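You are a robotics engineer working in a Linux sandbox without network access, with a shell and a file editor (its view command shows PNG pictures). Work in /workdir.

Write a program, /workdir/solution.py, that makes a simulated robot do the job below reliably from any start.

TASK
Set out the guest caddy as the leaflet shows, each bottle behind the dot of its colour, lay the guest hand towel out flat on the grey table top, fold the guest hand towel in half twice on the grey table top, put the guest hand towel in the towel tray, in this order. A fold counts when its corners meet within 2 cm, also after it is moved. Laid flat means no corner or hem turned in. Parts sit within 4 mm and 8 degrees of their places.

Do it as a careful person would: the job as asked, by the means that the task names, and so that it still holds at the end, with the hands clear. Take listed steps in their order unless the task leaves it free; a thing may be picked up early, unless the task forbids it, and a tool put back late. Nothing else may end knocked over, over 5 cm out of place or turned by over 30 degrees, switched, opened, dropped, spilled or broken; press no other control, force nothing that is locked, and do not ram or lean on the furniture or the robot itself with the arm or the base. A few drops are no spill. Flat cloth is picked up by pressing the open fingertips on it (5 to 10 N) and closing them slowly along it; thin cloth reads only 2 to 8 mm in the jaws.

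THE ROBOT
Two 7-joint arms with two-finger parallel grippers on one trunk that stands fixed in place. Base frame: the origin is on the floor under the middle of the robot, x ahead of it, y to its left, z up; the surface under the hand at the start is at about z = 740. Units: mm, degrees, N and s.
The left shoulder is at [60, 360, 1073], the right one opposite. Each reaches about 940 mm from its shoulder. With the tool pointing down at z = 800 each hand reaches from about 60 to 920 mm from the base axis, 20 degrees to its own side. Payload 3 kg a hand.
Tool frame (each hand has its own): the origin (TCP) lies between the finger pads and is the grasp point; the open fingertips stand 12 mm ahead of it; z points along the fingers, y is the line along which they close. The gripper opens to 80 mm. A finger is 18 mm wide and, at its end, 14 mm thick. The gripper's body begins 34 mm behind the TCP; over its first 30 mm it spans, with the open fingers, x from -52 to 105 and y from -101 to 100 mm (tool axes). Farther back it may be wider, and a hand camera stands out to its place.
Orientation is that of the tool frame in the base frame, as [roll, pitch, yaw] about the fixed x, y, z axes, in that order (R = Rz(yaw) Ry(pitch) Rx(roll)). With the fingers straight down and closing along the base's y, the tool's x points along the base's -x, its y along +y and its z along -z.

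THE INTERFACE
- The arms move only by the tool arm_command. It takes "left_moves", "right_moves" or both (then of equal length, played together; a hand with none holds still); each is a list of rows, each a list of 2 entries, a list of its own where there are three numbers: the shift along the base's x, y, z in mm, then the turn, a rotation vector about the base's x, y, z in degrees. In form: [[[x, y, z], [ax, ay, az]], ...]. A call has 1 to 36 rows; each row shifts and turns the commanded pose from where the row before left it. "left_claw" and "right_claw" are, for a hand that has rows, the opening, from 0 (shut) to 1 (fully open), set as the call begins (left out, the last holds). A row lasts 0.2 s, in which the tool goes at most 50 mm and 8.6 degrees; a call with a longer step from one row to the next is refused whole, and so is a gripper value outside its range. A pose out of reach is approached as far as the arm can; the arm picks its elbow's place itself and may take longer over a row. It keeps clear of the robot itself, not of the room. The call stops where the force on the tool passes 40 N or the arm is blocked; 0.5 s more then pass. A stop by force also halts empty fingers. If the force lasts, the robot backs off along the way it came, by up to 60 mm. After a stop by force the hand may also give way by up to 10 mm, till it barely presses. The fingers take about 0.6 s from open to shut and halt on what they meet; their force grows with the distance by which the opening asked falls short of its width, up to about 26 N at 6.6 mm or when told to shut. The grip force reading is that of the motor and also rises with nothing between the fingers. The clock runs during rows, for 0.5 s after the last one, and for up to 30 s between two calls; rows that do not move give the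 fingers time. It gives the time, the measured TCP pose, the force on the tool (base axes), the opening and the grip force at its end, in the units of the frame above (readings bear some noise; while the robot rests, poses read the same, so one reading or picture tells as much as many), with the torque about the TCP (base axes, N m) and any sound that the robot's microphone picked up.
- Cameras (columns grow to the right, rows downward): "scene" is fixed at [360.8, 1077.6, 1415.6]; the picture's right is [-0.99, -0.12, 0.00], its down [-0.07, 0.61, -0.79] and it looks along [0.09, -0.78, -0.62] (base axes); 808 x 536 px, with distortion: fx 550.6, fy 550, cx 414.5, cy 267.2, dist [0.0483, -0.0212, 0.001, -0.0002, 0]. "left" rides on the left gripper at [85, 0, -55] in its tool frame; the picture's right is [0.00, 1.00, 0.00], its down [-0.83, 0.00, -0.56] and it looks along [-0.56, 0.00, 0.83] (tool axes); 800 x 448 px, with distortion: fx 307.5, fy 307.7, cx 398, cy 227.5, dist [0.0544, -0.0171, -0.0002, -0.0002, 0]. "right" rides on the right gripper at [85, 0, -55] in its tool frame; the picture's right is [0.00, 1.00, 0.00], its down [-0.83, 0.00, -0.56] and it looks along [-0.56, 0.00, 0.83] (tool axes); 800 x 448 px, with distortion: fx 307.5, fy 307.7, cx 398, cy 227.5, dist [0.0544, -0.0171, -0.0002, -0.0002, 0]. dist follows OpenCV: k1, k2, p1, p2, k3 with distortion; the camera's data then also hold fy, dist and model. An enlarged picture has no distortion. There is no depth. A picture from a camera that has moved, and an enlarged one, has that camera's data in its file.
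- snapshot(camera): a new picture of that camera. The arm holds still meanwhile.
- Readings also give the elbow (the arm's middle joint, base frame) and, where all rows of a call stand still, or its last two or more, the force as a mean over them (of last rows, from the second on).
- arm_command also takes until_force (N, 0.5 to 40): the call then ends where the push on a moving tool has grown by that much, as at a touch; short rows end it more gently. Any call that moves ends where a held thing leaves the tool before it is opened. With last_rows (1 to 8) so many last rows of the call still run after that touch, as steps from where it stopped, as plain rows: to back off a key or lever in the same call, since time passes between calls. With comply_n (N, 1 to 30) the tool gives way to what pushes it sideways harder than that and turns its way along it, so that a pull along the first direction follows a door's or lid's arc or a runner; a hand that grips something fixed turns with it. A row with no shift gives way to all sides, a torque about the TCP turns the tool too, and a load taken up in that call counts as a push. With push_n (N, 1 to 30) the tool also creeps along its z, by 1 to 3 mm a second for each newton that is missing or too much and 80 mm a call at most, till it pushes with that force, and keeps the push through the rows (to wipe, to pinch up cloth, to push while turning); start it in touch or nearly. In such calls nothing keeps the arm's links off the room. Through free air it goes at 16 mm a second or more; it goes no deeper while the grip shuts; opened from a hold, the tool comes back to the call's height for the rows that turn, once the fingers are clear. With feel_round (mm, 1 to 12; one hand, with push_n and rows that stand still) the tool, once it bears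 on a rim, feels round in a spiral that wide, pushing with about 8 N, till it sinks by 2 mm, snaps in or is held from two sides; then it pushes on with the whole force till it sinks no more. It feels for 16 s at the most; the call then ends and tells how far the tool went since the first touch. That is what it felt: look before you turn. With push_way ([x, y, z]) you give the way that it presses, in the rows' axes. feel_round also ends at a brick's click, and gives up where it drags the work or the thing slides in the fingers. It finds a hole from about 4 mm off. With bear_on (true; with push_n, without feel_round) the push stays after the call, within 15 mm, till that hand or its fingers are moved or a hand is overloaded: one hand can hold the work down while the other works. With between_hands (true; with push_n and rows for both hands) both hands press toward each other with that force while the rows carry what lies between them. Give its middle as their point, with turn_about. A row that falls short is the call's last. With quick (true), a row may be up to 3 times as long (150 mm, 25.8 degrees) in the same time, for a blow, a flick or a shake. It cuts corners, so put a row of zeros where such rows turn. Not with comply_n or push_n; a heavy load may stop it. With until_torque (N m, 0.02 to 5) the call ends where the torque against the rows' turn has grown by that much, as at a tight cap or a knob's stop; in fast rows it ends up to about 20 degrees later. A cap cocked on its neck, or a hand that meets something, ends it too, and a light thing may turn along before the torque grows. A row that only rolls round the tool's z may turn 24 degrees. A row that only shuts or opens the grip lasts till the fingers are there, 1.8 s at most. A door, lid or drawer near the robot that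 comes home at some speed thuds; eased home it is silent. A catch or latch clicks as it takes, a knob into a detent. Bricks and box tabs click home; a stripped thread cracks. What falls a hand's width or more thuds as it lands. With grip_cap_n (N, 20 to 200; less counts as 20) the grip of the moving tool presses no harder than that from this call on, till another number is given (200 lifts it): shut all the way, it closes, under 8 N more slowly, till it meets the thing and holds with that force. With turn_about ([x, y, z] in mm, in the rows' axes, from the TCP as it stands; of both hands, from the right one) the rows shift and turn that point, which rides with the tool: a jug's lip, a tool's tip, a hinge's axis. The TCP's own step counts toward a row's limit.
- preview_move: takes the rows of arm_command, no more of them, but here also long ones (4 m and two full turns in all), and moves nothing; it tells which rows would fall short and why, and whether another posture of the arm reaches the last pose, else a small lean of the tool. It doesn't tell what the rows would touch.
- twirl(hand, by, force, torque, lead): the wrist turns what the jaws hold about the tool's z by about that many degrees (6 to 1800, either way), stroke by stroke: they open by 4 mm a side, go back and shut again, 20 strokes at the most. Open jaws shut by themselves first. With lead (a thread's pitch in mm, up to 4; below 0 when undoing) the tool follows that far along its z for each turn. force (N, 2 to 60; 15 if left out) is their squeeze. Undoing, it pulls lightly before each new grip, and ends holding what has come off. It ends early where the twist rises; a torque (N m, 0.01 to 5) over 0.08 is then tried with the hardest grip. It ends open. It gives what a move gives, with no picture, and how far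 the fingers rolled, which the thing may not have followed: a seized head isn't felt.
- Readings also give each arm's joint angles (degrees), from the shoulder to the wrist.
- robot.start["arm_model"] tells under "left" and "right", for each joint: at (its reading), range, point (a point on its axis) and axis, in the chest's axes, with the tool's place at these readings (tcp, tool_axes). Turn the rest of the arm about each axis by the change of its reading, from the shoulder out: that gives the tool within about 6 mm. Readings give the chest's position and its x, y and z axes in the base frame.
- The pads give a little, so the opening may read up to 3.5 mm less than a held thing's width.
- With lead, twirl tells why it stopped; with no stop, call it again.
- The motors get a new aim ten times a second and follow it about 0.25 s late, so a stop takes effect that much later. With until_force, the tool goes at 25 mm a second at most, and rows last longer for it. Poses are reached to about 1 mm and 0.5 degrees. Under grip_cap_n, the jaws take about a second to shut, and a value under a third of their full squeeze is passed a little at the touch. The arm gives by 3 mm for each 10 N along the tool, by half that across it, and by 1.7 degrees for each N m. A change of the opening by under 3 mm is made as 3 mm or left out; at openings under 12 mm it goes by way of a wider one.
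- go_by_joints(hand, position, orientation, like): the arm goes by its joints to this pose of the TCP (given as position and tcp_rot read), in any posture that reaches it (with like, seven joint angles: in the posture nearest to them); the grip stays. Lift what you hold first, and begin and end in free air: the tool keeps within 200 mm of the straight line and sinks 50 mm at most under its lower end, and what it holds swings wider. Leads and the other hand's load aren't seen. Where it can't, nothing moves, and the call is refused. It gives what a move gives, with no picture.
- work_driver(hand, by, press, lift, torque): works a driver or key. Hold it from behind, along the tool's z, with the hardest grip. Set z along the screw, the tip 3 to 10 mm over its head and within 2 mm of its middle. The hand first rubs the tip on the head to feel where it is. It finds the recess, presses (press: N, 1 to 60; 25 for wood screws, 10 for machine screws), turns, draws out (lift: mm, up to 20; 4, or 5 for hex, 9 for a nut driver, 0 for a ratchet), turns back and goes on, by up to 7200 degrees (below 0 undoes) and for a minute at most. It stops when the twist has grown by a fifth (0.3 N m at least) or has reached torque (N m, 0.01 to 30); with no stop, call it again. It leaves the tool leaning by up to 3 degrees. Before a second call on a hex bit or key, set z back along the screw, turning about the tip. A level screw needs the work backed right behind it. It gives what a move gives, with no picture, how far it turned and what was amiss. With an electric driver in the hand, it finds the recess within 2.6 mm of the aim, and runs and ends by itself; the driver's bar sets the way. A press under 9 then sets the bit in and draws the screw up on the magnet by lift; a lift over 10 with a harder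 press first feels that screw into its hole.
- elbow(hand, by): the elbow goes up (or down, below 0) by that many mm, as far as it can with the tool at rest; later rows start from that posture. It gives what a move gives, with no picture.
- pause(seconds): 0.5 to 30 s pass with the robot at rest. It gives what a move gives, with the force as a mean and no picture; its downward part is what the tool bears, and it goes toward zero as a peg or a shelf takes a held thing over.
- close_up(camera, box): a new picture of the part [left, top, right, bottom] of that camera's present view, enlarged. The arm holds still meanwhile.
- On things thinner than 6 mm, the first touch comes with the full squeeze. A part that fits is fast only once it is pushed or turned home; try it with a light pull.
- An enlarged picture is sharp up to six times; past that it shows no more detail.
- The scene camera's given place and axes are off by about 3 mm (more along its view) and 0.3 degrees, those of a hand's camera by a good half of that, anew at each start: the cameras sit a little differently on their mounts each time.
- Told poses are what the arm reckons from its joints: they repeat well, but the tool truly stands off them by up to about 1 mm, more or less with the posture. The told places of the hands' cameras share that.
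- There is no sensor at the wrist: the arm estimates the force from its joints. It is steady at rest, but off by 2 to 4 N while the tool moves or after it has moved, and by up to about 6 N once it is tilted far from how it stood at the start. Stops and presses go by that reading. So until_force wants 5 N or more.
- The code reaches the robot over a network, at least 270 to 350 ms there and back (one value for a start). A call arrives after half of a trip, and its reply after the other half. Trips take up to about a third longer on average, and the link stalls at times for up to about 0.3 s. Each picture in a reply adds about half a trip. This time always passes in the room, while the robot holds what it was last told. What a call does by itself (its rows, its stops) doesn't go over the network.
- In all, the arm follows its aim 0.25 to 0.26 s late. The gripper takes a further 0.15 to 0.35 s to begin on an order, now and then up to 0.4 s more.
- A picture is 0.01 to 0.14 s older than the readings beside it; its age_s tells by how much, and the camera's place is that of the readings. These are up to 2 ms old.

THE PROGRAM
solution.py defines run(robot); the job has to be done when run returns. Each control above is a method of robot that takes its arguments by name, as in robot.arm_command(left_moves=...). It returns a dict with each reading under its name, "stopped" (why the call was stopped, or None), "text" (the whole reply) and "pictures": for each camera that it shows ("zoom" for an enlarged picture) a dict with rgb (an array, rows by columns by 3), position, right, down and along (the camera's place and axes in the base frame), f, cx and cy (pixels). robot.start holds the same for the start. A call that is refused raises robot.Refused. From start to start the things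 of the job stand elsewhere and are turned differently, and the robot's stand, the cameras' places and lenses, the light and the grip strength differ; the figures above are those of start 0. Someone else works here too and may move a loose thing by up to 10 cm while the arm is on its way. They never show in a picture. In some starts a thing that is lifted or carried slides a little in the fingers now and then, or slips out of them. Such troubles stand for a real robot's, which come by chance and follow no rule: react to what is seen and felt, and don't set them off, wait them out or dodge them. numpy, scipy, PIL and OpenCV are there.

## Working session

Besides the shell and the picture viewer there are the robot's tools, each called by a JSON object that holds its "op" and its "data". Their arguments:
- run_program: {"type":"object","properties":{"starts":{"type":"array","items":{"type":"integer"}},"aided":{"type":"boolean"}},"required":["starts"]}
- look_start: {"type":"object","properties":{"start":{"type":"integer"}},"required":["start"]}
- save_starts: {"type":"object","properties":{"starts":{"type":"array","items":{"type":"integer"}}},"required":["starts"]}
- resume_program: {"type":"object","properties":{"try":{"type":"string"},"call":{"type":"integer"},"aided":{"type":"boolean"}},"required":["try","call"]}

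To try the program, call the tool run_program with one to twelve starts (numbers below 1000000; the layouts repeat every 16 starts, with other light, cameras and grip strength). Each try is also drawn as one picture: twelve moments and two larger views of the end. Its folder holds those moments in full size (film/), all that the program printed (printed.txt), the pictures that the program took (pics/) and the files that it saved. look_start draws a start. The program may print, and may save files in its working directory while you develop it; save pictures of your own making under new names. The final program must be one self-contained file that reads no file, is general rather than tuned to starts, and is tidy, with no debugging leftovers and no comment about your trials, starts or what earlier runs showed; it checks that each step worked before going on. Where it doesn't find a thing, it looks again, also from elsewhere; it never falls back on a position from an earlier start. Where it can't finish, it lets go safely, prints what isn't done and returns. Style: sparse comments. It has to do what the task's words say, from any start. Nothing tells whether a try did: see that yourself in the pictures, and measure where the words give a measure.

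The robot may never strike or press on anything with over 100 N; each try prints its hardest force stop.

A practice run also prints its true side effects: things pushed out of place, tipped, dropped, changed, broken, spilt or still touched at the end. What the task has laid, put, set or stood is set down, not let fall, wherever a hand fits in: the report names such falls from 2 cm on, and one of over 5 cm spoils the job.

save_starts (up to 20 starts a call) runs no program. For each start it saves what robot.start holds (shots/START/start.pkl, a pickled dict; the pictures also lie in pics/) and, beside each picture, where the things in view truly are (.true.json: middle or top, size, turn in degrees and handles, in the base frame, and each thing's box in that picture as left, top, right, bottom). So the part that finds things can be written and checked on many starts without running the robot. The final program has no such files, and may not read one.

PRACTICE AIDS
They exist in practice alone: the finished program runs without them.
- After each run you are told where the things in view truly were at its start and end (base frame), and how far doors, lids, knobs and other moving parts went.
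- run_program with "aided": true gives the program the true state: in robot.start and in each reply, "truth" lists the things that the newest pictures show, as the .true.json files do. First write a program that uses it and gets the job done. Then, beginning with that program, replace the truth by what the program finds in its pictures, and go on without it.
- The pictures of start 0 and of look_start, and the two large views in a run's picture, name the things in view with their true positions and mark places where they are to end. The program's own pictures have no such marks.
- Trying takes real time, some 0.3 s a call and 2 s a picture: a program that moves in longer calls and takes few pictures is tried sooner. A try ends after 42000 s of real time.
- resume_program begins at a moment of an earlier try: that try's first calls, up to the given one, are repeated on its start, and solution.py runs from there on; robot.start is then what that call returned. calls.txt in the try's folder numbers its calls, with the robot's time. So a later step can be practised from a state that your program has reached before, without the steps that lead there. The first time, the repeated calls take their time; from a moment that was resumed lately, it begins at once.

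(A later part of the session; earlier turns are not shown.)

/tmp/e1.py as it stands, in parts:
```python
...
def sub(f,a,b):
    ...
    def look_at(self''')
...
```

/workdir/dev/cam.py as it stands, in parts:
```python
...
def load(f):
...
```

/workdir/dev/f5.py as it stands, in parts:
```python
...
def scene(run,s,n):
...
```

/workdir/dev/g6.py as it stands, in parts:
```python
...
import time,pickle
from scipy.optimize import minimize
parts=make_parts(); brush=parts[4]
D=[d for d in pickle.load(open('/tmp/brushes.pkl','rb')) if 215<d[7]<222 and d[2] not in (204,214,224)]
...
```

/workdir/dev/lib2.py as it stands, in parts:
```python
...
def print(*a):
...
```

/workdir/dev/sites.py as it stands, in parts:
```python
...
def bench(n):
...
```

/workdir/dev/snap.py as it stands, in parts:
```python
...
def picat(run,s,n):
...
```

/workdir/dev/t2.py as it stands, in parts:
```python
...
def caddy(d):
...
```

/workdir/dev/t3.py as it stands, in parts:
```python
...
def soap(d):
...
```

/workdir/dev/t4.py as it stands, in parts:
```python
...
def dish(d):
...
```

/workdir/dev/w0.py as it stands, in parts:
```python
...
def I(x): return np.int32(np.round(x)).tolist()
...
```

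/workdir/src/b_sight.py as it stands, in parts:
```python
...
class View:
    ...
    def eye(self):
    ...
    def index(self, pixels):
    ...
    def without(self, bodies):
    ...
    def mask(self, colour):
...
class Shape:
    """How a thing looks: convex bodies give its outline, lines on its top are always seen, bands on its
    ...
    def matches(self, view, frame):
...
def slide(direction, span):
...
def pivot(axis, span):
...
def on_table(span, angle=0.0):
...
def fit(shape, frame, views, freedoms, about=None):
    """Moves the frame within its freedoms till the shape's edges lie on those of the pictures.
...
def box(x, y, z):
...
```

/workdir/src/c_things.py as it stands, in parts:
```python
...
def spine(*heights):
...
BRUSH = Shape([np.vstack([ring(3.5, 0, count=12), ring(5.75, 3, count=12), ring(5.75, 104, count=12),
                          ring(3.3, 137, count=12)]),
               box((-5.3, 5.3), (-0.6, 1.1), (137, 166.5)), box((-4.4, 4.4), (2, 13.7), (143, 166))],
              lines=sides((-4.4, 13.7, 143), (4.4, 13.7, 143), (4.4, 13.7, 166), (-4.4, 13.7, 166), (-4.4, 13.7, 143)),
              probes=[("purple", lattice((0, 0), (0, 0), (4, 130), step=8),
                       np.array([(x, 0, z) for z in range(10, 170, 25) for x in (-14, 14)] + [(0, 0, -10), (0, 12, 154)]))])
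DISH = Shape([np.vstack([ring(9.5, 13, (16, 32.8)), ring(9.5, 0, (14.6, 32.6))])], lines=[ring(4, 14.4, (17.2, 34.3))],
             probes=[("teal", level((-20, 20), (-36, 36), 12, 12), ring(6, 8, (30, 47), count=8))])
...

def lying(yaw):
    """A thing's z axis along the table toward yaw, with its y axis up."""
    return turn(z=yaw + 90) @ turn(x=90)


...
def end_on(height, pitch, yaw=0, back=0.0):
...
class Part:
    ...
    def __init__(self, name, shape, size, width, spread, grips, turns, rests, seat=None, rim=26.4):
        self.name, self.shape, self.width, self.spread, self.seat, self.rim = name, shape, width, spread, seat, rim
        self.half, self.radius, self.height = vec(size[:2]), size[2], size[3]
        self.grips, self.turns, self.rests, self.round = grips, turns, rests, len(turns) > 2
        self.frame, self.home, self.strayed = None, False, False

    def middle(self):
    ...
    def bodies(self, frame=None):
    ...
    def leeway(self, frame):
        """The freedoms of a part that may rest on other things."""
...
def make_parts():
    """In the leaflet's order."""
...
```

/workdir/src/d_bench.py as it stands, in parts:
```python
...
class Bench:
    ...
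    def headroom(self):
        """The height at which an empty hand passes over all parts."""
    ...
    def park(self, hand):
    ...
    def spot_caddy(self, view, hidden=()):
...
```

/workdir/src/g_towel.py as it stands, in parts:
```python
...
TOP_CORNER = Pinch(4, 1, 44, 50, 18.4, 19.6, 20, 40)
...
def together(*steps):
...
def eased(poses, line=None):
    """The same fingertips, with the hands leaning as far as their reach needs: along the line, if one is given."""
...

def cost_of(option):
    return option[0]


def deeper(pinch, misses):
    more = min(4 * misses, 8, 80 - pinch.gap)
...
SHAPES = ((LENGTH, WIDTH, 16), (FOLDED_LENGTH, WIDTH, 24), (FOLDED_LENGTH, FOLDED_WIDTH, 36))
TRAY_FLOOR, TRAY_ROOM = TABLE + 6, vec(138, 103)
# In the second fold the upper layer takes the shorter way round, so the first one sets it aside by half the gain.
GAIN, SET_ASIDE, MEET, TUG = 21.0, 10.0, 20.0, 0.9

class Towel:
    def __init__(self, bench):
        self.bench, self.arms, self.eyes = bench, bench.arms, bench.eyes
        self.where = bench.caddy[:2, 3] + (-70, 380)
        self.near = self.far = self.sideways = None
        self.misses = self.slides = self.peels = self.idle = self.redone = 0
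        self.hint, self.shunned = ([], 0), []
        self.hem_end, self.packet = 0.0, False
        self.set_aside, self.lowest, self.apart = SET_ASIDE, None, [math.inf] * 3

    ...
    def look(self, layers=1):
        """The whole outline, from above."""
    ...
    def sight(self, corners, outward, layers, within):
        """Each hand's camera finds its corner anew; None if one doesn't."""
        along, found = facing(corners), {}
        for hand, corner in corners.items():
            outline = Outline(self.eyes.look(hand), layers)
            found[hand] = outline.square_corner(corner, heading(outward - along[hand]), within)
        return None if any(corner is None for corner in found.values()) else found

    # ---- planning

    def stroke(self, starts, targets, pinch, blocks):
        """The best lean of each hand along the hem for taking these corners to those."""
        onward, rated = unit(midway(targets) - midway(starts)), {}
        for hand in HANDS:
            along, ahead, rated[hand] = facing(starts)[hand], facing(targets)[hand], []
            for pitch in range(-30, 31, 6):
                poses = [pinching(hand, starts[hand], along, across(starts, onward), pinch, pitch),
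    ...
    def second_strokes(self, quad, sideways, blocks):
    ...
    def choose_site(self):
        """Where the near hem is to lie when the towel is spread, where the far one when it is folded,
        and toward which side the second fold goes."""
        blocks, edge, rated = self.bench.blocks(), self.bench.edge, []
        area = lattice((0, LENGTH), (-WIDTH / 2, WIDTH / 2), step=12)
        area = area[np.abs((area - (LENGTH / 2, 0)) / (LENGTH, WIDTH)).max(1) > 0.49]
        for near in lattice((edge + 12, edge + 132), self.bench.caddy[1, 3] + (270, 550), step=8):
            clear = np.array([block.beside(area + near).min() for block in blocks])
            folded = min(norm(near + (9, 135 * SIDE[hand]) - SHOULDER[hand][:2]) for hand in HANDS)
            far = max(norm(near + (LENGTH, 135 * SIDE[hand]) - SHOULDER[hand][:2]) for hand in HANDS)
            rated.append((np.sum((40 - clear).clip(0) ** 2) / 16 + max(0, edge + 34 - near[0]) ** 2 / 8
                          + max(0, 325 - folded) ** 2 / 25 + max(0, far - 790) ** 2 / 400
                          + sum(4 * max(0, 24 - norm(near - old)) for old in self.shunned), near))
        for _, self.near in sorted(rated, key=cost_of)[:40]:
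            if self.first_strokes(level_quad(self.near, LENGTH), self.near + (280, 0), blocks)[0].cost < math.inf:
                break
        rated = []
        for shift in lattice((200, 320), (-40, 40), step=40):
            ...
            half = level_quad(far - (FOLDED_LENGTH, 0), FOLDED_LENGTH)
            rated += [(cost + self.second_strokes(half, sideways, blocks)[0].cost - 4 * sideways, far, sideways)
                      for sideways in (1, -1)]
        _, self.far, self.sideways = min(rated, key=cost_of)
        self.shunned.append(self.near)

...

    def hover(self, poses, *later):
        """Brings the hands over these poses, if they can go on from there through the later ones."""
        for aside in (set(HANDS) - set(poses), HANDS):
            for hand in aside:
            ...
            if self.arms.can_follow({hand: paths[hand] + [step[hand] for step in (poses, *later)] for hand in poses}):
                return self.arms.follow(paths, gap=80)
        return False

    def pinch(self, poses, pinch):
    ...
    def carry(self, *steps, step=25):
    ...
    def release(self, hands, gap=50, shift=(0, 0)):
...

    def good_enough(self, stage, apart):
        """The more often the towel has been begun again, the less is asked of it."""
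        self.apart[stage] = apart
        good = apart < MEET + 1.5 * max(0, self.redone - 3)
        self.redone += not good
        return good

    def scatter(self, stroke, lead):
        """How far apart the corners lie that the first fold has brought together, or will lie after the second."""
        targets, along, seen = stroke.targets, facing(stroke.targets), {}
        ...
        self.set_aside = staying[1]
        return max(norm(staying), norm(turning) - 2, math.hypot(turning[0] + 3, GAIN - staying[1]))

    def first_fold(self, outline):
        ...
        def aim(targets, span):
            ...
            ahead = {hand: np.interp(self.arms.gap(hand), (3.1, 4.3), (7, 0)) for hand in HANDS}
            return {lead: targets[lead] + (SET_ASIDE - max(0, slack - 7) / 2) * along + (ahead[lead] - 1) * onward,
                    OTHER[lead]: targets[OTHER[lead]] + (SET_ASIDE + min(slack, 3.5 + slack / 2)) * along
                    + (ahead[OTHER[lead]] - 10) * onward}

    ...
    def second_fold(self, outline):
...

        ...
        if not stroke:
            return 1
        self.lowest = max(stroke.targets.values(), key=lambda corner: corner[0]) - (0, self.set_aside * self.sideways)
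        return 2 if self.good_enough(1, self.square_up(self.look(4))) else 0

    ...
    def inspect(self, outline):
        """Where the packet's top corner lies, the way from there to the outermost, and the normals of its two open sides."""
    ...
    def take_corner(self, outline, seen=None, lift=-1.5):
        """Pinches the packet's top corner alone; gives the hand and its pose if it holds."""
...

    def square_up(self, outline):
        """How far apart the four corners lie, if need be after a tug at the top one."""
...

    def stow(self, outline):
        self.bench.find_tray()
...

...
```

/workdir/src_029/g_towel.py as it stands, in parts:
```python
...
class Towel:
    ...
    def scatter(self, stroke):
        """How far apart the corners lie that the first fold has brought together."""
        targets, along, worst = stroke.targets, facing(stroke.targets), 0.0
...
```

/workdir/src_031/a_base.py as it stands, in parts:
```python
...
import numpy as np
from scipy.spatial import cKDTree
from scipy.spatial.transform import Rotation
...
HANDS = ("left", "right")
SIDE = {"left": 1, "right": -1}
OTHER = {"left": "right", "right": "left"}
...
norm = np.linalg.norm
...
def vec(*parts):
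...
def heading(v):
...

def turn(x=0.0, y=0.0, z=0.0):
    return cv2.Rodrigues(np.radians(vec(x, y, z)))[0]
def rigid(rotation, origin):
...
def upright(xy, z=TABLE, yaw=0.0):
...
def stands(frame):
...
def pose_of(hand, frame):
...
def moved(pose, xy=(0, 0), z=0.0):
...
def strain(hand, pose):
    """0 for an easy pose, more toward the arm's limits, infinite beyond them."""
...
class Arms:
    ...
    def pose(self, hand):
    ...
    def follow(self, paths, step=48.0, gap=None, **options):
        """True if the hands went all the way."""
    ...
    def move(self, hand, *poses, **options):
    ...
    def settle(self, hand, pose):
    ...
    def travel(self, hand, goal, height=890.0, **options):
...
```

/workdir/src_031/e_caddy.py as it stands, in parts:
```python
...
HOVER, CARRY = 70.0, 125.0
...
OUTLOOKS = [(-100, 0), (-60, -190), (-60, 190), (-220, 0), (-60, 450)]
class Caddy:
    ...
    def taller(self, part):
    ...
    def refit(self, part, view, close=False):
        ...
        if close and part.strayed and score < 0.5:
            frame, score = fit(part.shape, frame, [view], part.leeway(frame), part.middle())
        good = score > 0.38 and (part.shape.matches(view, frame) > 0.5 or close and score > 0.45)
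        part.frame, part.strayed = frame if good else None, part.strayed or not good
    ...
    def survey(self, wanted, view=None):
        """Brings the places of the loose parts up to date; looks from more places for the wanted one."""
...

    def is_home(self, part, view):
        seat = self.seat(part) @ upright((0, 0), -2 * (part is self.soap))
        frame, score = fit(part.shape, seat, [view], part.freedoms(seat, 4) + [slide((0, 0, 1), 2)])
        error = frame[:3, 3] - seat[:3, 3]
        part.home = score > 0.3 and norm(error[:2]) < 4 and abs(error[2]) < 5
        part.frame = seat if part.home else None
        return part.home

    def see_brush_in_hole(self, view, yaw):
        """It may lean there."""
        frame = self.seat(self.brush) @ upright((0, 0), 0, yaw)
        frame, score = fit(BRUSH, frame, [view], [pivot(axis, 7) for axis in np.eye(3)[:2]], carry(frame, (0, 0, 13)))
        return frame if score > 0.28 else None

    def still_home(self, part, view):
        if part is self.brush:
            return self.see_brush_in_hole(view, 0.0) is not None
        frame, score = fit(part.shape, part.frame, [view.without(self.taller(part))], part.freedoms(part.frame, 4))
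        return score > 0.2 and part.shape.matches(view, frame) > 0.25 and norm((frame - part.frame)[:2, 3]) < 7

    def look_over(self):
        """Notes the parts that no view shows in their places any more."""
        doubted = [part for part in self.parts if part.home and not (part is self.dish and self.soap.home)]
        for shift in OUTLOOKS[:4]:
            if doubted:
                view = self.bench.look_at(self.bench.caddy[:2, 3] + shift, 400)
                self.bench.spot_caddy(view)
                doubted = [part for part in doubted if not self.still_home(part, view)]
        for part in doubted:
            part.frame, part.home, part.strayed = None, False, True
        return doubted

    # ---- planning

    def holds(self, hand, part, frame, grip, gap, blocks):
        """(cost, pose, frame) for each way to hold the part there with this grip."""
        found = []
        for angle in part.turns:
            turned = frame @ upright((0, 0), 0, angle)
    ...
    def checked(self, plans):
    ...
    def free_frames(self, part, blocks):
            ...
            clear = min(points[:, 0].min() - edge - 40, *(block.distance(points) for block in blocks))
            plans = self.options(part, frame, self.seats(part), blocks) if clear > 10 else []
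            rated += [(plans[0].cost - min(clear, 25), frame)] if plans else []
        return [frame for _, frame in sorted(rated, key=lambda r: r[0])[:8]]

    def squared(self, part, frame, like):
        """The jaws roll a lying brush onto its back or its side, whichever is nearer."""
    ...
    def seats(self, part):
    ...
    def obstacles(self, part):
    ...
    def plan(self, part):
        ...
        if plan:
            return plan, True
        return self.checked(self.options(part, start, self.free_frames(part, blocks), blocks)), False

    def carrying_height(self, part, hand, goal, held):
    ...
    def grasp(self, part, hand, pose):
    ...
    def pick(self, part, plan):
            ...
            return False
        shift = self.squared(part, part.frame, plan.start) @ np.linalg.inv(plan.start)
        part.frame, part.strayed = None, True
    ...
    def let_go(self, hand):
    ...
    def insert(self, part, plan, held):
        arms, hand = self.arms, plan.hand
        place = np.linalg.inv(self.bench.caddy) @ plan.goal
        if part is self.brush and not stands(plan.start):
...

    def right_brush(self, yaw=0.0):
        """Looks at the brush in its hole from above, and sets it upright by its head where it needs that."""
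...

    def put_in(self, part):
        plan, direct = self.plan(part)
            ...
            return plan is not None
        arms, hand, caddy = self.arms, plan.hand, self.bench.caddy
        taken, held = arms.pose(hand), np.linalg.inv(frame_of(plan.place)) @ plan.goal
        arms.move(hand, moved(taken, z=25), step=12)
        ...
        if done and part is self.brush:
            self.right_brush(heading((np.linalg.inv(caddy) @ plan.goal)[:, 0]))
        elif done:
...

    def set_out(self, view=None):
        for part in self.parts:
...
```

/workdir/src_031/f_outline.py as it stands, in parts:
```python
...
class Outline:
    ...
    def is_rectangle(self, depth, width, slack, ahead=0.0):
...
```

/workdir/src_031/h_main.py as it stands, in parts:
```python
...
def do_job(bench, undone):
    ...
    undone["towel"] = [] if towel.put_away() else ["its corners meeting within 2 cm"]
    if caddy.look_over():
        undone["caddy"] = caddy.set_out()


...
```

```bash
cd /workdir; grep -H -E "ERR1|ERR2|INSP|TRAY" runs/031_start*/log.txt | sed 's/runs.031_start//; s/.log.txt//' | cut -c1-170 | head -90
```

```text
128:336 683.5 ERR1 1 [-1, 13, 10] [10, 15, 13] 17.7
128:390 806.0 INSP table [27, 13] [[1, 12, 6], [-3, 28, 12], [-26, 15, 28]] 30 [206, 158, 206, 147] low [0, 23] [1, 5]
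128:406 832.6 INSP table [4, 17] [[-2, 13, 6], [-9, 27, 13], [-4, 12, 28]] 28 [205, 161, 207, 149] low [6, 77] [7, -47]
128:406 832.6 ERR2 True 16.7 [[-2, 13, 6], [-9, 27, 13], [-4, 12, 28]] 28 redone 0
128:431 882.2 INSP tray [8, 15] [[-2, 9, 12], [-6, 24, 18], [-8, 12, 29]] 25 [209, 160, 209, 152]
128:431 882.2 TRAY True 15.7 [[-2, 9, 12], [-6, 24, 18], [-8, 12, 29]] 25 redone 0
130:308 592.1 ERR1 1 [1, 8, 3] [0, 15, 6] 17.0
130:341 663.1 INSP table [6, 22] [[1, 9, 7], [-4, 14, 21], [-5, -4, 30]] 18 [206, 159, 205, 145] low [-3, 10] [3, 5]
130:360 714.0 INSP table [0, 22] [[-2, 9, 7], [-8, 13, 19], [7, -5, 19]] 23 [206, 159, 208, 146] low [3, 72] [17, -54]
130:376 749.0 INSP table [-3, 26] [[-4, 8, 8], [-12, 9, 19], [13, -5, 19]] 29 [206, 160, 207, 147] low [21, 131] [47, -106]
130:390 781.3 ERR2 False None [[-5, 3, 7], [-16, 7, 20], [12, 2, 19]] 28 redone 0
130:471 992.5 ERR1 0 [-58, 14, 10] [-58, 28, 22] 67.0
131:325 643.6 ERR1 1 [-3, 4, 7] [4, 10, 13] 16.0
131:357 714.6 INSP table [4, 21] [[-4, 5, 8], [-6, 14, 13], [-5, -6, 29]] 20 [208, 158, 205, 147] low [-3, 10] [2, 4]
131:373 742.6 INSP table [1, 25] [[-6, 4, 8], [-11, 11, 13], [7, -9, 24]] 27 [209, 160, 211, 148] low [3, 76] [19, -57]
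131:389 772.2 INSP table [3, 13] [[-7, 4, 7], [-12, 9, 11], [10, 7, 19]] 22 [211, 150, 219, 146] low [17, 108] [39, -83]
131:389 772.2 ERR2 True 12.5 [[-7, 4, 7], [-12, 9, 11], [10, 7, 19]] 22 redone 0
131:414 823.5 INSP tray [-5, 21] [[4, 3, 15], [-2, 10, 19], [16, -13, 21]] 28 [213, 156, 207, 152]
131:430 851.7 INSP tray [1, 21] [[3, 4, 15], [-2, 8, 19], [17, -9, 27]] 25 [213, 152, 215, 154]
131:446 880.5 INSP tray [3, 1] [[4, 1, 12], [1, 2, 17], [13, 11, 40]] 16 [214, 141, 217, 152]
131:446 880.5 TRAY True 2.6 [[4, 1, 12], [1, 2, 17], [13, 11, 40]] 16 redone 0
132:327 699.4 ERR1 0 [-1, 15, 12] [21, 21, 4] 27.0
132:371 802.0 ERR1 0 [3, 12, 8] [22, 20, 5] 34.1
132:415 904.1 ERR1 0 [-14, 11, 12] [25, 45, 1] inf
133:345 737.0 ERR1 1 [-13, 7, 6] [3, 11, 4] 16.3
135:262 484.7 ERR1 0 [-43, 16, 32] [-59, 24, 16] 49.7
135:327 652.9 ERR1 0 [-6, 9, 4] [28, 35, 2] 39.0
135:436 933.7 ERR1 1 [-4, 10, 5] [6, 15, 6] 15.6
136:436 831.2 ERR1 0 [1, 9, 9] [17, 20, 15] 23.6
138:232 445.0 ERR1 0 [-2, 16, 8] [22, 24, 1] 28.5
138:276 548.0 ERR1 0 [-6, 15, 4] [12, 23, 0] 24.8
139:285 526.9 ERR1 0 [1, 12, 8] [23, 19, 11] 25.6
139:349 691.2 ERR1 1 [-2, 10, 5] [10, 15, 9] 14.1
139:443 907.8 INSP table [8, 24] [[-2, 10, 8], [2, 16, 15], [-9, -6, 36]] 25 [206, 159, 204, 147] low [0, 15] [2, 4]
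139:459 945.2 INSP table [5, 19] [[-5, 10, 8], [-5, 10, 17], [0, -3, 34]] 14 [208, 159, 211, 146] low [7, 67] [10, -48]
139:459 945.2 ERR2 True 18.7 [[-5, 10, 8], [-5, 10, 17], [0, -3, 34]] 14 redone 1
141:321 774.0 ERR1 0 [-2, 8, 5] [18, 17, 5] 25.5
142:357 710.4 ERR1 1 [-1, 8, 9] [9, 12, 5] 12.6
142:389 784.0 INSP table [7, 21] [[-2, 10, 8], [-4, 19, 16], [-6, -1, 30]] 20 [208, 161, 205, 147] low [-3, 15] [3, 4]
142:405 812.0 INSP table [2, 23] [[-5, 8, 8], [-10, 15, 16], [5, -6, 24]] 26 [209, 160, 210, 149] low [4, 74] [16, -54]
142:421 840.7 INSP table [-3, 28] [[-8, 7, 8], [-15, 12, 16], [11, -2, 24]] 30 [208, 161, 211, 149] low [26, 135] [48, -107]
142:435 873.3 ERR2 False None [[-9, 5, 6], [-18, 7, 21], [4, 9, 20]] 22 redone 0
```

```bash
cd /workdir; grep -n "" runs/031_start133/log.txt | sed -n '/ERR1/,$p' | cut -c1-330 | head -16; grep choose_site runs/031_start133/log.txt
```

```text
65:345 737.0 ERR1 1 [-13, 7, 6] [3, 11, 4] 16.3
66:348 747.8 look a0.50 [209, 300, 207, 303] [[618, -58, 746], [650, -354, 743], [637, -361, 749], [621, -69, 750]] 0.52 759.0
67:  PREVIEW 349 left hand would fall short: row 7, 8, 9, 10, 11 (row 7: the arm would meet the other arm; short by 45.0 mm and 1.0 degrees; another posture of the arm reaches the last pose)
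68:  PREVIEW 351 left hand would fall short: row 6 (row 6: the arm would meet the other arm; short by 119.0 mm and 3.0 degrees; another posture of the arm reaches the last pose)
69:353 756.1 look a0.50 [209, 300, 207, 303] [[618, -58, 746], [650, -354, 743], [637, -361, 749], [621, -69, 750]] 0.52 759.0
70:  PREVIEW 354 left hand would fall short: row 7, 8, 9, 10, 11 (row 7: the arm would meet the other arm; short by 45.0 mm and 1.0 degrees; another posture of the arm reaches the last pose)
71:  PREVIEW 356 left hand would fall short: row 6 (row 6: the arm would meet the other arm; short by 119.0 mm and 3.0 degrees; another posture of the arm reaches the last pose)
72:358 765.0 look a0.50 [209, 299, 206, 303] [[618, -58, 746], [650, -354, 743], [637, -361, 749], [621, -69, 750]] 0.52 759.0
73:  PREVIEW 359 left hand would fall short: row 7, 8, 9, 10, 11 (row 7: the arm would meet the other arm; short by 43.0 mm and 1.0 degrees; another posture of the arm reaches the last pose)
74:  PREVIEW 361 left hand would fall short: row 6 (row 6: the arm would meet the other arm; short by 119.0 mm and 3.0 degrees; another posture of the arm reaches the last pose)
75:363 773.9 look a0.50 [209, 299, 206, 302] [[618, -58, 746], [650, -354, 743], [637, -361, 749], [621, -69, 750]] 0.52 759.0
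76:  PREVIEW 364 left hand would fall short: row 7, 8, 9, 10, 11 (row 7: the arm would meet the other arm; short by 45.0 mm and 1.0 degrees; another posture of the arm reaches the last pose)
77:  PREVIEW 366 left hand would fall short: row 6 (row 6: the arm would meet the other arm; short by 119.0 mm and 3.0 degrees; another posture of the arm reaches the last pose)
78:368 782.2 look a0.50 [209, 301, 207, 302] [[618, -58, 746], [650, -354, 743], [637, -361, 749], [621, -69, 750]] 0.52 759.0
79:368 782.2 choose_site -> None  [ 448.2 -228.6] [ 648.2 -228.6] -1 edge 388 cpu3
80:   hems --:3.6 10:5.8 --:5.8 --:6.3
277 567.0 choose_site -> None  [ 424.2 -228.6] [ 624.2 -228.6] -1 edge 388 cpu3
368 782.2 choose_site -> None  [ 448.2 -228.6] [ 648.2 -228.6] -1 edge 388 cpu3
```

```bash
cd /workdir; cat > /tmp/e9.py <<'E'
exec(open('/tmp/e1.py').read().split("g='/workdir")[0])
g='/workdir/src/g_towel.py'; e='/workdir/src/e_caddy.py'; c='/workdir/src/c_things.py'; a='/workdir/src/a_base.py'; h='/workdir/src/h_main.py'
sub(a,"from scipy.spatial import cKDTree","from scipy.optimize import minimize\nfrom scipy.spatial import cKDTree")
sub(c,'''DISH = Shape(''','''BRUSH_HEAD = np.vstack([box((-5.8, 5.8), (-0.9, 1.1), (137, 167.7)), box((-4.8, 4.8), (-1.9, 2.1), (137, 168.2))])
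DISH = Shape(''')
sub(c,'''def lying(yaw):''','''def fit_brush(view, frame, about):
    """Leans and turns an upright brush till its purple and its white lie where the picture has them.
    Gives the frame and a score from -1 to 1."""
    ends = view.pixels(carry(frame, spine(0, 170)))
    low, high = np.int32(ends.min(0) - 60).clip(0, 400), np.int32(ends.max(0) + 60).clip(40)
    white = (view.saturation < 0.2) & (view.bright > 0.7)
    merits = [cv2.resize(np.float32(merit * view.open)[low[1]:high[1], low[0]:high[0]], None, fx=2, fy=2)
              for merit in (2.0 * view.mask("purple") - 1, 1.3 * white - 1)]
    layers = [(BRUSH.bodies[0], 1), (BRUSH_HEAD, 1), (BRUSH.bodies[2], 2)]

    def placed(angles):
        lean = turn(*angles[:2])
        return rigid(lean, about - lean @ about) @ frame @ upright((0, 0), 0, angles[2])

    def misfit(angles):
        brush, canvas = placed(angles), np.zeros(merits[0].shape, np.uint8)
        for body, colour in layers[::1 if (view.eye - brush[:3, 3]) @ brush[:3, 1] > 2 else -1]:
            pixels = 2 * (view.pixels(carry(brush, body)) - low) + 0.5
            cv2.fillConvexPoly(canvas, cv2.convexHull(np.int32(16 * pixels)), colour, shift=4)
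        return -merits[0][canvas == 1].sum() - merits[1][canvas == 2].sum(), np.count_nonzero(canvas)

    simplex = np.vstack([np.zeros(3), np.diag([2, 2, 20])])
    best = min((minimize(lambda angles: misfit(angles)[0], np.zeros(3), method="Nelder-Mead",
                         options={"initial_simplex": simplex + (0, 0, yaw), "maxfev": 70}) for yaw in range(0, 360, 45)),
               key=lambda result: result.fun)
    return placed(best.x), -best.fun / (misfit(best.x)[1] + 1)


def lying(yaw):''')
sub(c,"self.frame, self.home, self.strayed = None, False, False","self.frame, self.home, self.strayed, self.dead_ends = None, False, False, []")
sub(e,'''            frame, score = fit(part.shape, frame, [view], part.leeway(frame), part.middle())
''','''            guesses = [frame] + [frame @ rigid(turn(y=180), (0, 0, part.height))] * (part.round and not stands(frame))
            frame, score = max((fit(part.shape, guess, [view], part.leeway(guess), part.middle()) for guess in guesses),
                               key=lambda found: found[1])
''')
s=open(e).read(); i=s.index("    def is_home("); k=s.index("    # ---- planning")
s=s[:i]+'''    def is_home(self, part, view):
        seat = self.seat(part) @ upright((0, 0), -2 * (part is self.soap))
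        freedoms, within = part.freedoms(seat, 4) + [slide((0, 0, 1), 2)], 4
        if part is self.dish:
            freedoms, within = on_table(3) + [slide((0, 0, 1), 3), pivot((1, 0, 0), 5), pivot((0, 1, 0), 8)], 6.5
        frame, score = fit(part.shape, seat, [view], freedoms, carry(seat, (0, 0, 8)))
        error = frame[:3, 3] - seat[:3, 3]
        part.home = score > 0.3 and norm(error[:2]) < within and abs(error[2]) < 5.5 and norm(frame[:2, 2]) < 0.06
        part.frame = seat if part.home else None
        return part.home

    def see_brush_in_hole(self, view):
        """It may lean there."""
        seat = self.seat(self.brush)
        about = carry(seat, (0, 0, 13))
        frame, _ = fit(BRUSH, seat, [view], [pivot(axis, 7) for axis in np.eye(3)[:2]], about)
        frame, score = fit_brush(view, frame, about)
        return frame if score > 0.3 else None

    def still_home(self, part, view):
        frame, score = fit(part.shape, part.frame, [view.without(self.taller(part))], part.freedoms(part.frame, 4))
        return score > 0.2 and part.shape.matches(view, frame) > 0.25 and norm((frame - part.frame)[:2, 3]) < 7

    def look_over(self):
        """Notes the parts that no view shows in their places any more."""
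        doubted = [part for part in self.parts if part.home and part is not self.brush
                   and not (part is self.dish and self.soap.home)]
        for shift in OUTLOOKS[:4]:
            if doubted:
                view = self.bench.look_at(self.bench.caddy[:2, 3] + shift, 400)
                self.bench.spot_caddy(view)
                doubted = [part for part in doubted if not self.still_home(part, view)]
        for part in doubted:
            part.frame, part.home, part.strayed = None, False, True
        if self.brush.home:
            self.right_brush(1.35)

'''+s[k:]
i=s.index("    def right_brush("); k=s.index("    def put_in(")
s=s[:i]+'''    def right_brush(self, lenience=1.0):
        """Looks at the brush in its hole from above, and sets it straight by its head where it needs that."""
        arms, brush = self.arms, self.brush
        for tries in range(6):
            seat, hand = self.seat(brush), "right"
            brush.frame = seat
            hover = next((pose for pose in (pose_of(hand, seat @ end_on(226, pitch, side))
                                            for pitch in (0, 15, -15) for side in (90, -90))
                          if strain(hand, pose) < 25 and abs(pose[3] - 90) < 45), None)
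            self.bench.park(OTHER[hand])
            arms.travel(hand, hover, self.bench.headroom(), gap=80)
            view = self.eyes.look(hand)
            self.bench.spot_caddy(view)
            brush.frame, seat = self.see_brush_in_hole(view), self.seat(brush)
            brush.home, brush.strayed = brush.frame is not None, True
            if not brush.home:
                break
            off = max(norm(carry(brush.frame - seat, (0, 4, 84))[:2]) / 3.2, abs(heading(seat[:3, :3].T @ brush.frame[:3, 0])) / 7.5)
            if off < lenience + 0.05 * tries:
                break
            plan = tries < 5 and self.checked(self.options(brush, brush.frame, [seat], self.obstacles(brush)))
            if plan and arms.travel(plan.hand, moved(plan.pick, z=HOVER)) and self.grasp(brush, plan.hand, plan.pick):
                arms.move(plan.hand, moved(plan.pick, z=2), moved(plan.place, z=2), step=5)
                arms.settle(plan.hand, plan.place)
                self.let_go(plan.hand)

'''+s[k:]
open(e,'w').write(s)
sub(e,'''            self.right_brush(heading((np.linalg.inv(caddy) @ plan.goal)[:, 0]))''','''            self.right_brush()''')
sub(e,"arms, hand, caddy = self.arms, plan.hand, self.bench.caddy\n","arms, hand = self.arms, plan.hand\n")
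sub(e,'''        shift = self.squared(part, part.frame, plan.start) @''','''        if part.frame[:3, 2] @ plan.start[:3, 2] < 0:
            return False
        shift = self.squared(part, part.frame, plan.start) @''')
sub(e,'''            plans = self.options(part, frame, self.seats(part), blocks) if clear > 10 else []
            rated += [(plans[0].cost - min(clear, 25), frame)] if plans else []
        return [frame for _, frame in sorted(rated, key=lambda r: r[0])[:8]]
''','''            tried = any(norm((frame - old)[:3, 3]) < 45 and frame[:3, 2] @ old[:3, 2] > 0.9 for old in part.dead_ends)
            plans = self.options(part, frame, self.seats(part), blocks) if clear > 10 and not tried else []
            rated += [(plans[0].cost - min(clear, 25), frame, plans[:2])] if plans else []
        return list(itertools.islice((frame for _, frame, plans in sorted(rated, key=cost_of)[:20] if self.checked(plans)), 8))
''')
sub(e,'''            return plan, True
''','''            return plan, True
        part.dead_ends.append(start)
''')
s=open(e).read(); i=s.index("    def set_out(")
s=s[:i]+'''    def missing(self):
        return [part.name for part in self.parts if not part.home]

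    def set_out(self, view=None):
        """Goes through the parts as long as that gets further; gives the names of those that aren't in place."""
        for _ in range(4):
            before = self.missing()
            for part in self.parts:
                for _ in range(8):
                    if part.home or part is self.soap and not self.dish.home:
                        break
                    self.survey(part, view)
                    view = None
                    if part.frame is None or not self.put_in(part):
                        break
            if before and not self.missing():
                self.look_over()
            if self.missing() in (before, []):
                break
        return self.missing()
'''
open(e,'w').write(s)
sub(h,'''    if caddy.look_over():
        undone["caddy"] = caddy.set_out()
''','''    caddy.look_over()
    undone["caddy"] = caddy.set_out()
''')
sub(g,'''def cost_of(option):
    return option[0]


''','')
sub(a,'''def turn(x=0.0''','''def cost_of(option):
    return option[0]


def turn(x=0.0''')
# towel
sub(g,'''# In the second fold the upper layer takes the shorter way round, so the first one sets it aside by half the gain.
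GAIN, SET_ASIDE, MEET, TUG = 21.0, 10.0, 20.0, 0.9''','''# In the second fold the upper layer takes the shorter way round, so the first one sets it a little aside.
SET_ASIDE, MEET, TUG = 7.0, 20.0, 1.0''')
sub(g,"self.set_aside, self.lowest, self.apart = SET_ASIDE, None, [math.inf] * 3","self.set_aside, self.apart = SET_ASIDE, [math.inf] * 3")
sub(g,'''            rated += [(cost + self.second_strokes(half, sideways, blocks)[0].cost - 4 * sideways, far, sideways)
                      for sideways in (1, -1)]
        _, self.far, self.sideways = min(rated, key=cost_of)
''','''            rated += [(cost + stroke.cost - 4 * sideways, far, sideways, stroke)
                      for sideways in (1, -1) for stroke in self.second_strokes(half, sideways, blocks)]
        rated.sort(key=cost_of)
        _, self.far, self.sideways, _ = next((option for option in rated if option[0] < math.inf
                                              and self.approach(option[3].picks, option[3].drops)), rated[0])
''')
sub(g,'''    def hover(self, poses, *later):
        """Brings the hands over these poses, if they can go on from there through the later ones."""
''','''    def approach(self, poses, *later):
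        """Paths to over these poses, if the hands can go on from there through the later ones."""
''')
sub(g,'''                return self.arms.follow(paths, gap=80)
        return False
''','''                return paths
        return None

    def hover(self, poses, *later):
        paths = self.approach(poses, *later)
        return paths and self.arms.follow(paths, gap=80)
''')
sub(g,'''    def good_enough(self, stage, apart):
        """The more often the towel has been begun again, the less is asked of it."""
        self.apart[stage] = apart
        good = apart < MEET + 1.5 * max(0, self.redone - 3)
''','''    def allowance(self):
        """The more often the towel has been begun again, the less is asked of it."""
        return MEET + 1.5 * max(0, self.redone - 5)

    def good_enough(self, stage, apart):
        self.apart[stage] = apart
        good = apart < self.allowance()
''')
sub(g,'''has brought together, or will lie after the second."""''','''has brought together."""''')
sub(g,"return max(norm(staying), norm(turning) - 2, math.hypot(turning[0] + 3, GAIN - staying[1]))","return max(norm(staying), norm(turning) - 1)")
sub(g,"(ahead[lead] - 1) * onward","(ahead[lead] - 3.5) * onward")
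sub(g,"(ahead[OTHER[lead]] - 10) * onward","ahead[OTHER[lead]] * onward")
sub(g,'''        self.lowest = max(stroke.targets.values(), key=lambda corner: corner[0]) - (0, self.set_aside * self.sideways)
        return 2 if self.good_enough(1, self.square_up(self.look(4))) else 0''','''        lowest = max(stroke.targets.values(), key=lambda corner: corner[0]) - (0, self.set_aside * self.sideways)
        return 2 if self.good_enough(1, self.square_up(self.look(4), lowest)) else 0''')
s=open(g).read(); i=s.index("    def square_up("); k=s.index("    def stow(")
s=s[:i]+'''    def square_up(self, outline, lowest=None):
        """How far apart the four corners lie, if need be after a tug at the top one. The lowest can't be seen."""
        lift = 0.0
        for tries in range(6):
            seen = outline.is_rectangle(*SHAPES[2], self.hem_end) and self.inspect(outline)
            if not seen:
                return math.inf
            corner, beyond, _ = seen
            overhang = 0 if tries or lowest is None else norm(corner + beyond - lowest) + 3
            if overhang > self.allowance():
                return overhang
            apart = norm(beyond) - 1
            if apart < min(MEET, MEET - 2 + tries) or apart > 2 * MEET or tries == 5:
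                return apart
            poses = self.take_corner(outline, seen, lift)
            single = poses and max(map(self.arms.gap, poses)) < 7.5
            lift += 0 if single else 2.5 if poses else -2
            if single:
                held = self.held(poses)
                self.carry(*[{hand: moved(pose, share * TUG * beyond, z) for hand, pose in held.items()}
                             for share, z in ((0, 8), (1, 8), (1, 4))], step=4)
            if poses:
                self.release(poses, TOP_CORNER.gap + 6)
            outline = self.look(4)

'''+s[k:]
open(g,'w').write(s)
E
python /tmp/e9.py; grep -n "pinch\b.*->\|  pinch\|pinch " runs/031_start13{0,1,9}/log.txt runs/031_start142/log.txt runs/031_start128/log.txt| cut -c1-220 | grep -i "4, 1\|taken=1, depth=44\|gap" | tail -24; cat dev/w0.py
```

```text
runs/031_start131/log.txt:86:439 867.4 pinch -> True  L4/1 d44 gap[4.3] [([29.7, 27.6], 1)] pitch[24] at[[533, 608]] 
runs/031_start139/log.txt:32:253 453.1 pinch -> True  L1/1 d34 gap[4.8, 4.8] [([4.6, 2.3], 4), ([6.4, 4.2], 5)] pitch[6, 18] at[[659, 65], [459, 38]] 
runs/031_start139/log.txt:37:273 509.8 pinch -> True  L1/1 d34 gap[4.7, 4.8] [([4.3, 1.9], 4), ([4.3, 2.1], 4)] pitch[0, 0] at[[385, 78], [385, -181]] 
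runs/031_start139/log.txt:45:297 559.6 pinch -> True  L2/1 d48 gap[4.6, 3.9] [([8.9, 8.5], 2), ([9.6, 9.1], 2)] pitch[0, 6] at[[554, -160], [547, 86]] 
runs/031_start139/log.txt:51:315 613.5 pinch -> True  L1/1 d34 gap[4.8, 4.5] [([5.7, 3.6], 4), ([7.7, 5.4], 4)] pitch[-12, 24] at[[744, -210], [779, 54]] 
runs/031_start139/log.txt:56:336 672.0 pinch -> True  L1/1 d34 gap[5.2, 5.0] [([3.7, 1.5], 6), ([3.7, 1.3], 7)] pitch[0, 0] at[[372, 86], [367, -176]] 
runs/031_start139/log.txt:67:364 727.8 pinch -> False  L2/2 d56 gap[None, None] [None, None] pitch[6, 24] at[[554, -186], [380, -175]] 
runs/031_start139/log.txt:73:383 773.0 pinch -> True  L2/2 d60 gap[7.2, 4.6] [([7.7, 1.6], 5), ([15.2, 10.0], 0)] pitch[0, 24] at[[553, -184], [381, -174]] 
runs/031_start139/log.txt:78:403 819.8 pinch -> True  L2/2 d60 gap[7.2, 4.7] [([8.5, 2.3], 5), ([14.0, 8.4], 0)] pitch[6, 24] at[[558, -149], [380, -152]] 
runs/031_start139/log.txt:82:424 867.8 pinch -> True  L2/2 d60 gap[9.5, 10.4] [([8.8, 2.4], 4), ([11.0, 4.8], 3)] pitch[6, 24] at[[560, -131], [382, -124]] 
runs/031_start139/log.txt:87:452 928.7 pinch -> True  L4/1 d44 gap[3.7] [([18.2, 17.0], 2)] pitch[0] at[[544, 100]] 
runs/031_start142/log.txt:47:324 635.3 pinch -> True  L1/1 d34 gap[3.7, 5.1] [([6.8, 4.5], 1), ([4.9, 2.5], 2)] pitch[24, -6] at[[539, 259], [330, 314]] 
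runs/031_start142/log.txt:52:345 693.8 pinch -> True  L1/1 d34 gap[3.7, 4.1] [([4.0, 1.6], 3), ([3.7, 1.5], 6)] pitch[0, 0] at[[385, 365], [388, 100]] 
runs/031_start142/log.txt:60:374 752.9 pinch -> True  L2/2 d56 gap[7.8, 9.9] [([8.8, 2.7], 5), ([10.8, 4.9], 2)] pitch[6, 24] at[[549, 63], [372, 68]] 
runs/031_start142/log.txt:65:398 800.0 pinch -> True  L4/1 d44 gap[6.5] [([18.3, 17.5], 1)] pitch[0] at[[540, 309]] 
runs/031_start142/log.txt:69:414 828.5 pinch -> True  L4/1 d44 gap[6.1] [([19.9, 18.1], 1)] pitch[0] at[[544, 359]] 
runs/031_start142/log.txt:73:430 860.6 pinch -> True  L4/1 d44 gap[4.8] [([20.5, 16.9], 2)] pitch[0] at[[526, 410]] 
runs/031_start142/log.txt:83:459 935.9 pinch -> True  L1/1 d34 gap[4.8, 3.1] [([6.4, 4.0], 7), ([8.6, 6.5], 8)] pitch[-6, 18] at[[595, 103], [743, 291]] 
runs/031_start128/log.txt:53:304 611.2 pinch -> True  L1/1 d34 gap[4.7, 4.7] [([6.7, 4.5], 3), ([3.7, 1.3], 4)] pitch[18, 0] at[[632, 241], [410, 202]] 
runs/031_start128/log.txt:58:324 667.5 pinch -> True  L1/1 d34 gap[4.7, 4.7] [([4.2, 1.8], 3), ([3.8, 1.6], 2)] pitch[0, 0] at[[380, 372], [364, 116]] 
runs/031_start128/log.txt:66:353 723.0 pinch -> True  L2/2 d56 gap[7.1, 3.1] [([8.5, 2.5], 2), ([9.4, 4.1], 2)] pitch[6, 24] at[[550, 119], [371, 127]] 
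runs/031_start128/log.txt:69:374 774.3 pinch -> True  L2/2 d60 gap[6.2, 10.5] [([8.6, 2.4], 6), ([10.0, 4.2], 0)] pitch[6, 24] at[[562, 144], [382, 138]] 
runs/031_start128/log.txt:74:399 820.9 pinch -> True  L4/1 d44 gap[3.1] [([18.3, 17.3], 3)] pitch[0] at[[516, 381]] 
runs/031_start128/log.txt:81:421 859.6 pinch -> True  L4/4 d66 gap[17.1] [([15.7, 2.5], 8)] pitch[0] at[[533, 406]] 
import random
rnd=random.SystemRandom()
def tw():
    t=SPY.truth.get('guest hand towel'); return np.array(t['own_corners'],float) if t else np.zeros((4,3))
def twlog(tag):
    t=SPY.truth.get('guest hand towel')
    log(SPY.n,SPY.t,tag,*((np.int32(t['own_corners']).tolist(),t['lies_open'],t['top_z']) if t else ()))
def jaw(A,h): return [np.int32(carry(np.linalg.inv(A.frame(h)),x).round()).tolist() for x in tw() if norm(x-A.frame(h)[:3,3])<55 and x[2]>765]
def who(c,C):
    d=norm(C[:,:2]-c.at,axis=1); return int(d.argmin()) if d.min()<14 else '-'
def heights(A,h,inw):
    F=A.frame(h); g=A.gap(h); t=carry(F,[(0,g/2+3,12),(0,-g/2-3,12)]); t=t[np.argsort(-t[:,:2]@inw)]; return (t[:,2]-740).round(1).tolist()
def I(x): return np.int32(np.round(x)).tolist()
NOTE={}
def trace_towel():
    trace(Towel,'choose_site',lambda s:f'{s.near} {s.far} {s.sideways} edge {s.bench.edge:.0f}')
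    trace(Towel,'pinch',lambda s,p,g:f'L{g.layers}/{g.taken} d{g.depth} gap{[NOTE.pop("gap"+h,None) for h in p]} {[NOTE.pop(h,None) for h in p]} pitch{[I(p[h][4:]@way(p[h][3])) for h in p]} at{[I(p[h][:2]) for h in p]}',False)
    trace(Towel,'pleat',lambda s,p:f'{[s.arms.gap(h) for h in p]} {[I(s.arms.pose(h)) for h in p]}',False)
    for n in ('put_down','drag','shake_out','scatter','transfer','draw_aside'): trace(Towel,n,args=False)
    trace(Towel,'draw_taut')
    fq=Towel.squeeze
    def squeeze(s,inward,pinch):
        for h in inward: NOTE[h]=heights(s.arms,h,inward[h]),I(s.arms.now[h+'_contact_force'][2])
        fq(s,inward,pinch)
        for h in inward: NOTE['gap'+h]=s.arms.gap(h)
    Towel.squeeze=squeeze
    f=Towel.sight
    def sight(s,c,o,l,w):
        r=f(s,c,o,l,w); C=tw()
        if w==25 or not r: log(SPY.n,' sight',w,r and [I(r[h]-c[h]) for h in r],'jaw',[jaw(s.arms,h) for h in HANDS],[s.arms.gap(h) for h in HANDS])
        return r
    Towel.sight=sight
    g=Towel.spread
    def spread(s,o):
        log('   hems',' '.join(f'{who(a,tw())}{who(b,tw())}:{d:.1f}' for d,a,b in o.hems()[:4])); return g(s,o)
    Towel.spread=spread
    fg=Towel.gauge
    def gauge(s,hand,target,normals,layers):
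        r=fg(s,hand,target,normals,layers); C=tw(); C=C[norm(C[:,:2]-target,axis=1)<70]; C=C[np.argsort(C[:,2])]
        log(SPY.n,' gauge',hand[0],layers,r and (I(r[0]),I(r[1])),'truth low..top',[I(normals@(c[:2]-target))+[int(c[2]-740)] for c in C]); return r
    Towel.gauge=gauge
def sides(o,a=0):
    q=o.quad(a); return q is not None and I(norm(q-np.roll(q,1,0),axis=1))
def loose(b):
    b.rest=[Block(t['centre'],t['foot_top_z'][1],vec(t['size'][:2])/2,t['yaw']) for n,t in SPY.truth.items() if n in NAMES.values() and 'brush' not in n or n=='toothbrush rest']
def flat(T,rounds=6):
    for k in range(rounds+1):
        o=T.look(); twlog(f'look a{o.area:.2f} {sides(o)}')
        if o.is_rectangle(*SHAPES[0]): return o
        if k<rounds: T.spread(o)
def spreadof(C): return I(max(norm(a-b) for a in C for b in C))
def trayerr(b):
    t=SPY.truth.get('towel tray')
    return t and b.tray is not None and (I(b.tray[:2,3]-t['centre'][:2]),I(wrap(heading(b.tray[:,0])-t['yaw']-90,0,180)))
```

```bash
cd /workdir; cat > /tmp/e10.py <<'E'
exec(open('/tmp/e1.py').read().split("g='/workdir")[0])
e='/workdir/src/e_caddy.py'
s=open(e).read(); i=s.index("        for tries in range(6):\n            seat, hand"); k=s.index("            view = self.eyes.look(hand)\n            self.bench.spot_caddy(view)\n            brush.frame, seat")
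s=s[:i]+'''        hand = HANDS[int(self.seat(brush)[1, 3] < 60)]
        for tries in range(6):
            brush.frame = self.seat(brush)
            hover = eased({hand: vec(carry(brush.frame, (0, 0, 226)), -90 * SIDE[hand], 0, 0)})[hand]
            self.bench.park(OTHER[hand])
            arms.travel(hand, hover, self.bench.headroom(), gap=80)
'''+s[k:]
open(e,'w').write(s)
E
python /tmp/e10.py; cd dev; cat > g8.py <<'E'
from f5 import *
import pickle,time
parts=make_parts(); brush=parts[4]
class B: pass
for run,s,n,t,F,G,loc,dist in pickle.load(open('/tmp/brushes.pkl','rb')):
    if not 215<dist<222: continue
    v,rgb,T=picat(run,s,n); seat=G@rigid(np.eye(3),brush.seat); about=carry(seat,(0,0,13)); t0=time.time()
    f,_=fit(BRUSH,seat,[v],[pivot(a,7) for a in np.eye(3)[:2]],about); g,sc=fit_brush(v,f,about)
    print(s,n,'true',I(t['yaw']+90-heading(F[:,0])),(loc[:2]-(36.6,-98)).round(1).tolist(),'est',I(heading(seat[:3,:3].T@g[:3,0])),carry(g-seat,(0,4,84))[:2].round(1).tolist(),round(sc,2),round(time.time()-t0,1))
v,rgb,T=picat('031',139,102); w,F=scene('031',139,102); seat=F@rigid(np.eye(3),brush.seat); about=carry(seat,(0,0,13))
print('empty',fit_brush(v,seat,about)[1])
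v,rgb,T=picat('031',139,244); print('away',fit_brush(v,seat,about)[1])
E
python g8.py; cat mk.sh w8t.py
```

```text
128 193 true 2 [-0.6, 3.0] est 1 [-1.6, 4.0] 0.57 0.3
128 211 true 0 [1.4, -1.0] est 0 [-0.0, -0.1] 0.55 0.2
130 215 true 3 [1.4, -1.0] est 0 [0.8, -0.6] 0.48 0.2
131 184 true -45 [3.4, -1.0] est -39 [2.5, -1.0] 0.45 0.4
131 194 true -46 [3.4, 0.0] est -39 [2.5, 0.6] 0.48 0.2
131 204 true -46 [3.4, -2.0] est -41 [2.5, -1.4] 0.45 0.2
131 214 true -46 [3.4, -1.0] est -41 [3.1, -0.6] 0.47 0.2
131 224 true -46 [3.4, 2.0] est -40 [2.9, 1.5] 0.47 0.2
132 147 true 4 [0.4, -1.0] est 3 [-0.2, -0.1] 0.53 0.3
135 138 true 4 [-1.6, -1.0] est 4 [-1.7, -0.3] 0.5 0.3
136 140 true 5 [-1.6, 0.0] est 5 [-1.2, 0.5] 0.55 0.4
138 138 true 3 [-0.6, -1.0] est 3 [-0.8, -0.5] 0.56 0.2
139 134 true 5 [-1.6, 2.0] est 5 [-1.7, 2.0] 0.54 0.2
139 148 true 13 [5.4, 4.0] est 14 [4.1, 4.3] 0.56 0.3
139 162 true 15 [7.4, 6.0] est 12 [6.4, 7.1] 0.6 0.4
139 176 true 15 [4.8, 7.3] est 16 [4.3, 7.8] 0.61 0.4
139 190 true 10 [0.2, 6.7] est 7 [0.6, 7.9] 0.59 0.4
141 175 true 2 [-0.6, 0.0] est 2 [-0.7, 0.6] 0.54 0.4
142 208 true 41 [-1.6, -1.0] est 38 [-2.1, -0.6] 0.45 0.2
142 219 true 46 [1.4, 5.0] est 43 [-0.0, 5.7] 0.54 0.4
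142 233 true 45 [3.4, 7.0] est 50 [1.5, 6.4] 0.54 0.4
142 251 true 74 [-4.2, 4.4] est 76 [-5.2, 5.0] 0.45 0.3
143 223 true 3 [0.4, 0.0] est 4 [-0.3, 0.7] 0.57 0.4
143 236 true 5 [1.4, 0.0] est 3 [0.4, 1.1] 0.59 0.3
100 160 true 5 [-1.6, -1.0] est 4 [-1.4, 0.5] 0.54 0.3
104 150 true -2 [0.4, -2.0] est 0 [-0.5, -0.3] 0.58 0.3
109 174 true 1 [-0.6, 0.0] est 1 [-1.0, 0.7] 0.56 0.3
empty 0.0017319488562249385
away -0.03273583556946124
#!/bin/bash
cd /workdir; fs=""; for f in "$@"; do fs="$fs dev/$f.py"; done; cat src/*.py dev/dbg.py dev/c3.py $fs > solution.py; python -m py_compile solution.py && wc -l solution.py
exec(open('/workdir/dev/w7t.py').read().replace('LIMIT=560',''))
Caddy.read_dots=lambda *a:0
Caddy.set_out=lambda *a:[]
Q=[0]
_dt=Towel.draw_taut
def draw_taut(s,h): Q[0]+=1; _dt(s,h); return 188 if Q[0]==2 else 125
Towel.draw_taut=draw_taut
Z=[0]
def scatter(s,st,l): Z[0]+=1; return 30 if Z[0]==1 else 5
Towel.scatter=scatter
Y=[0]
_sq2=Towel.square_up
def sq2(s,o): Y[0]+=1; r=_sq2(s,o); return 50 if Y[0]==1 else r
Towel.square_up=sq2
```

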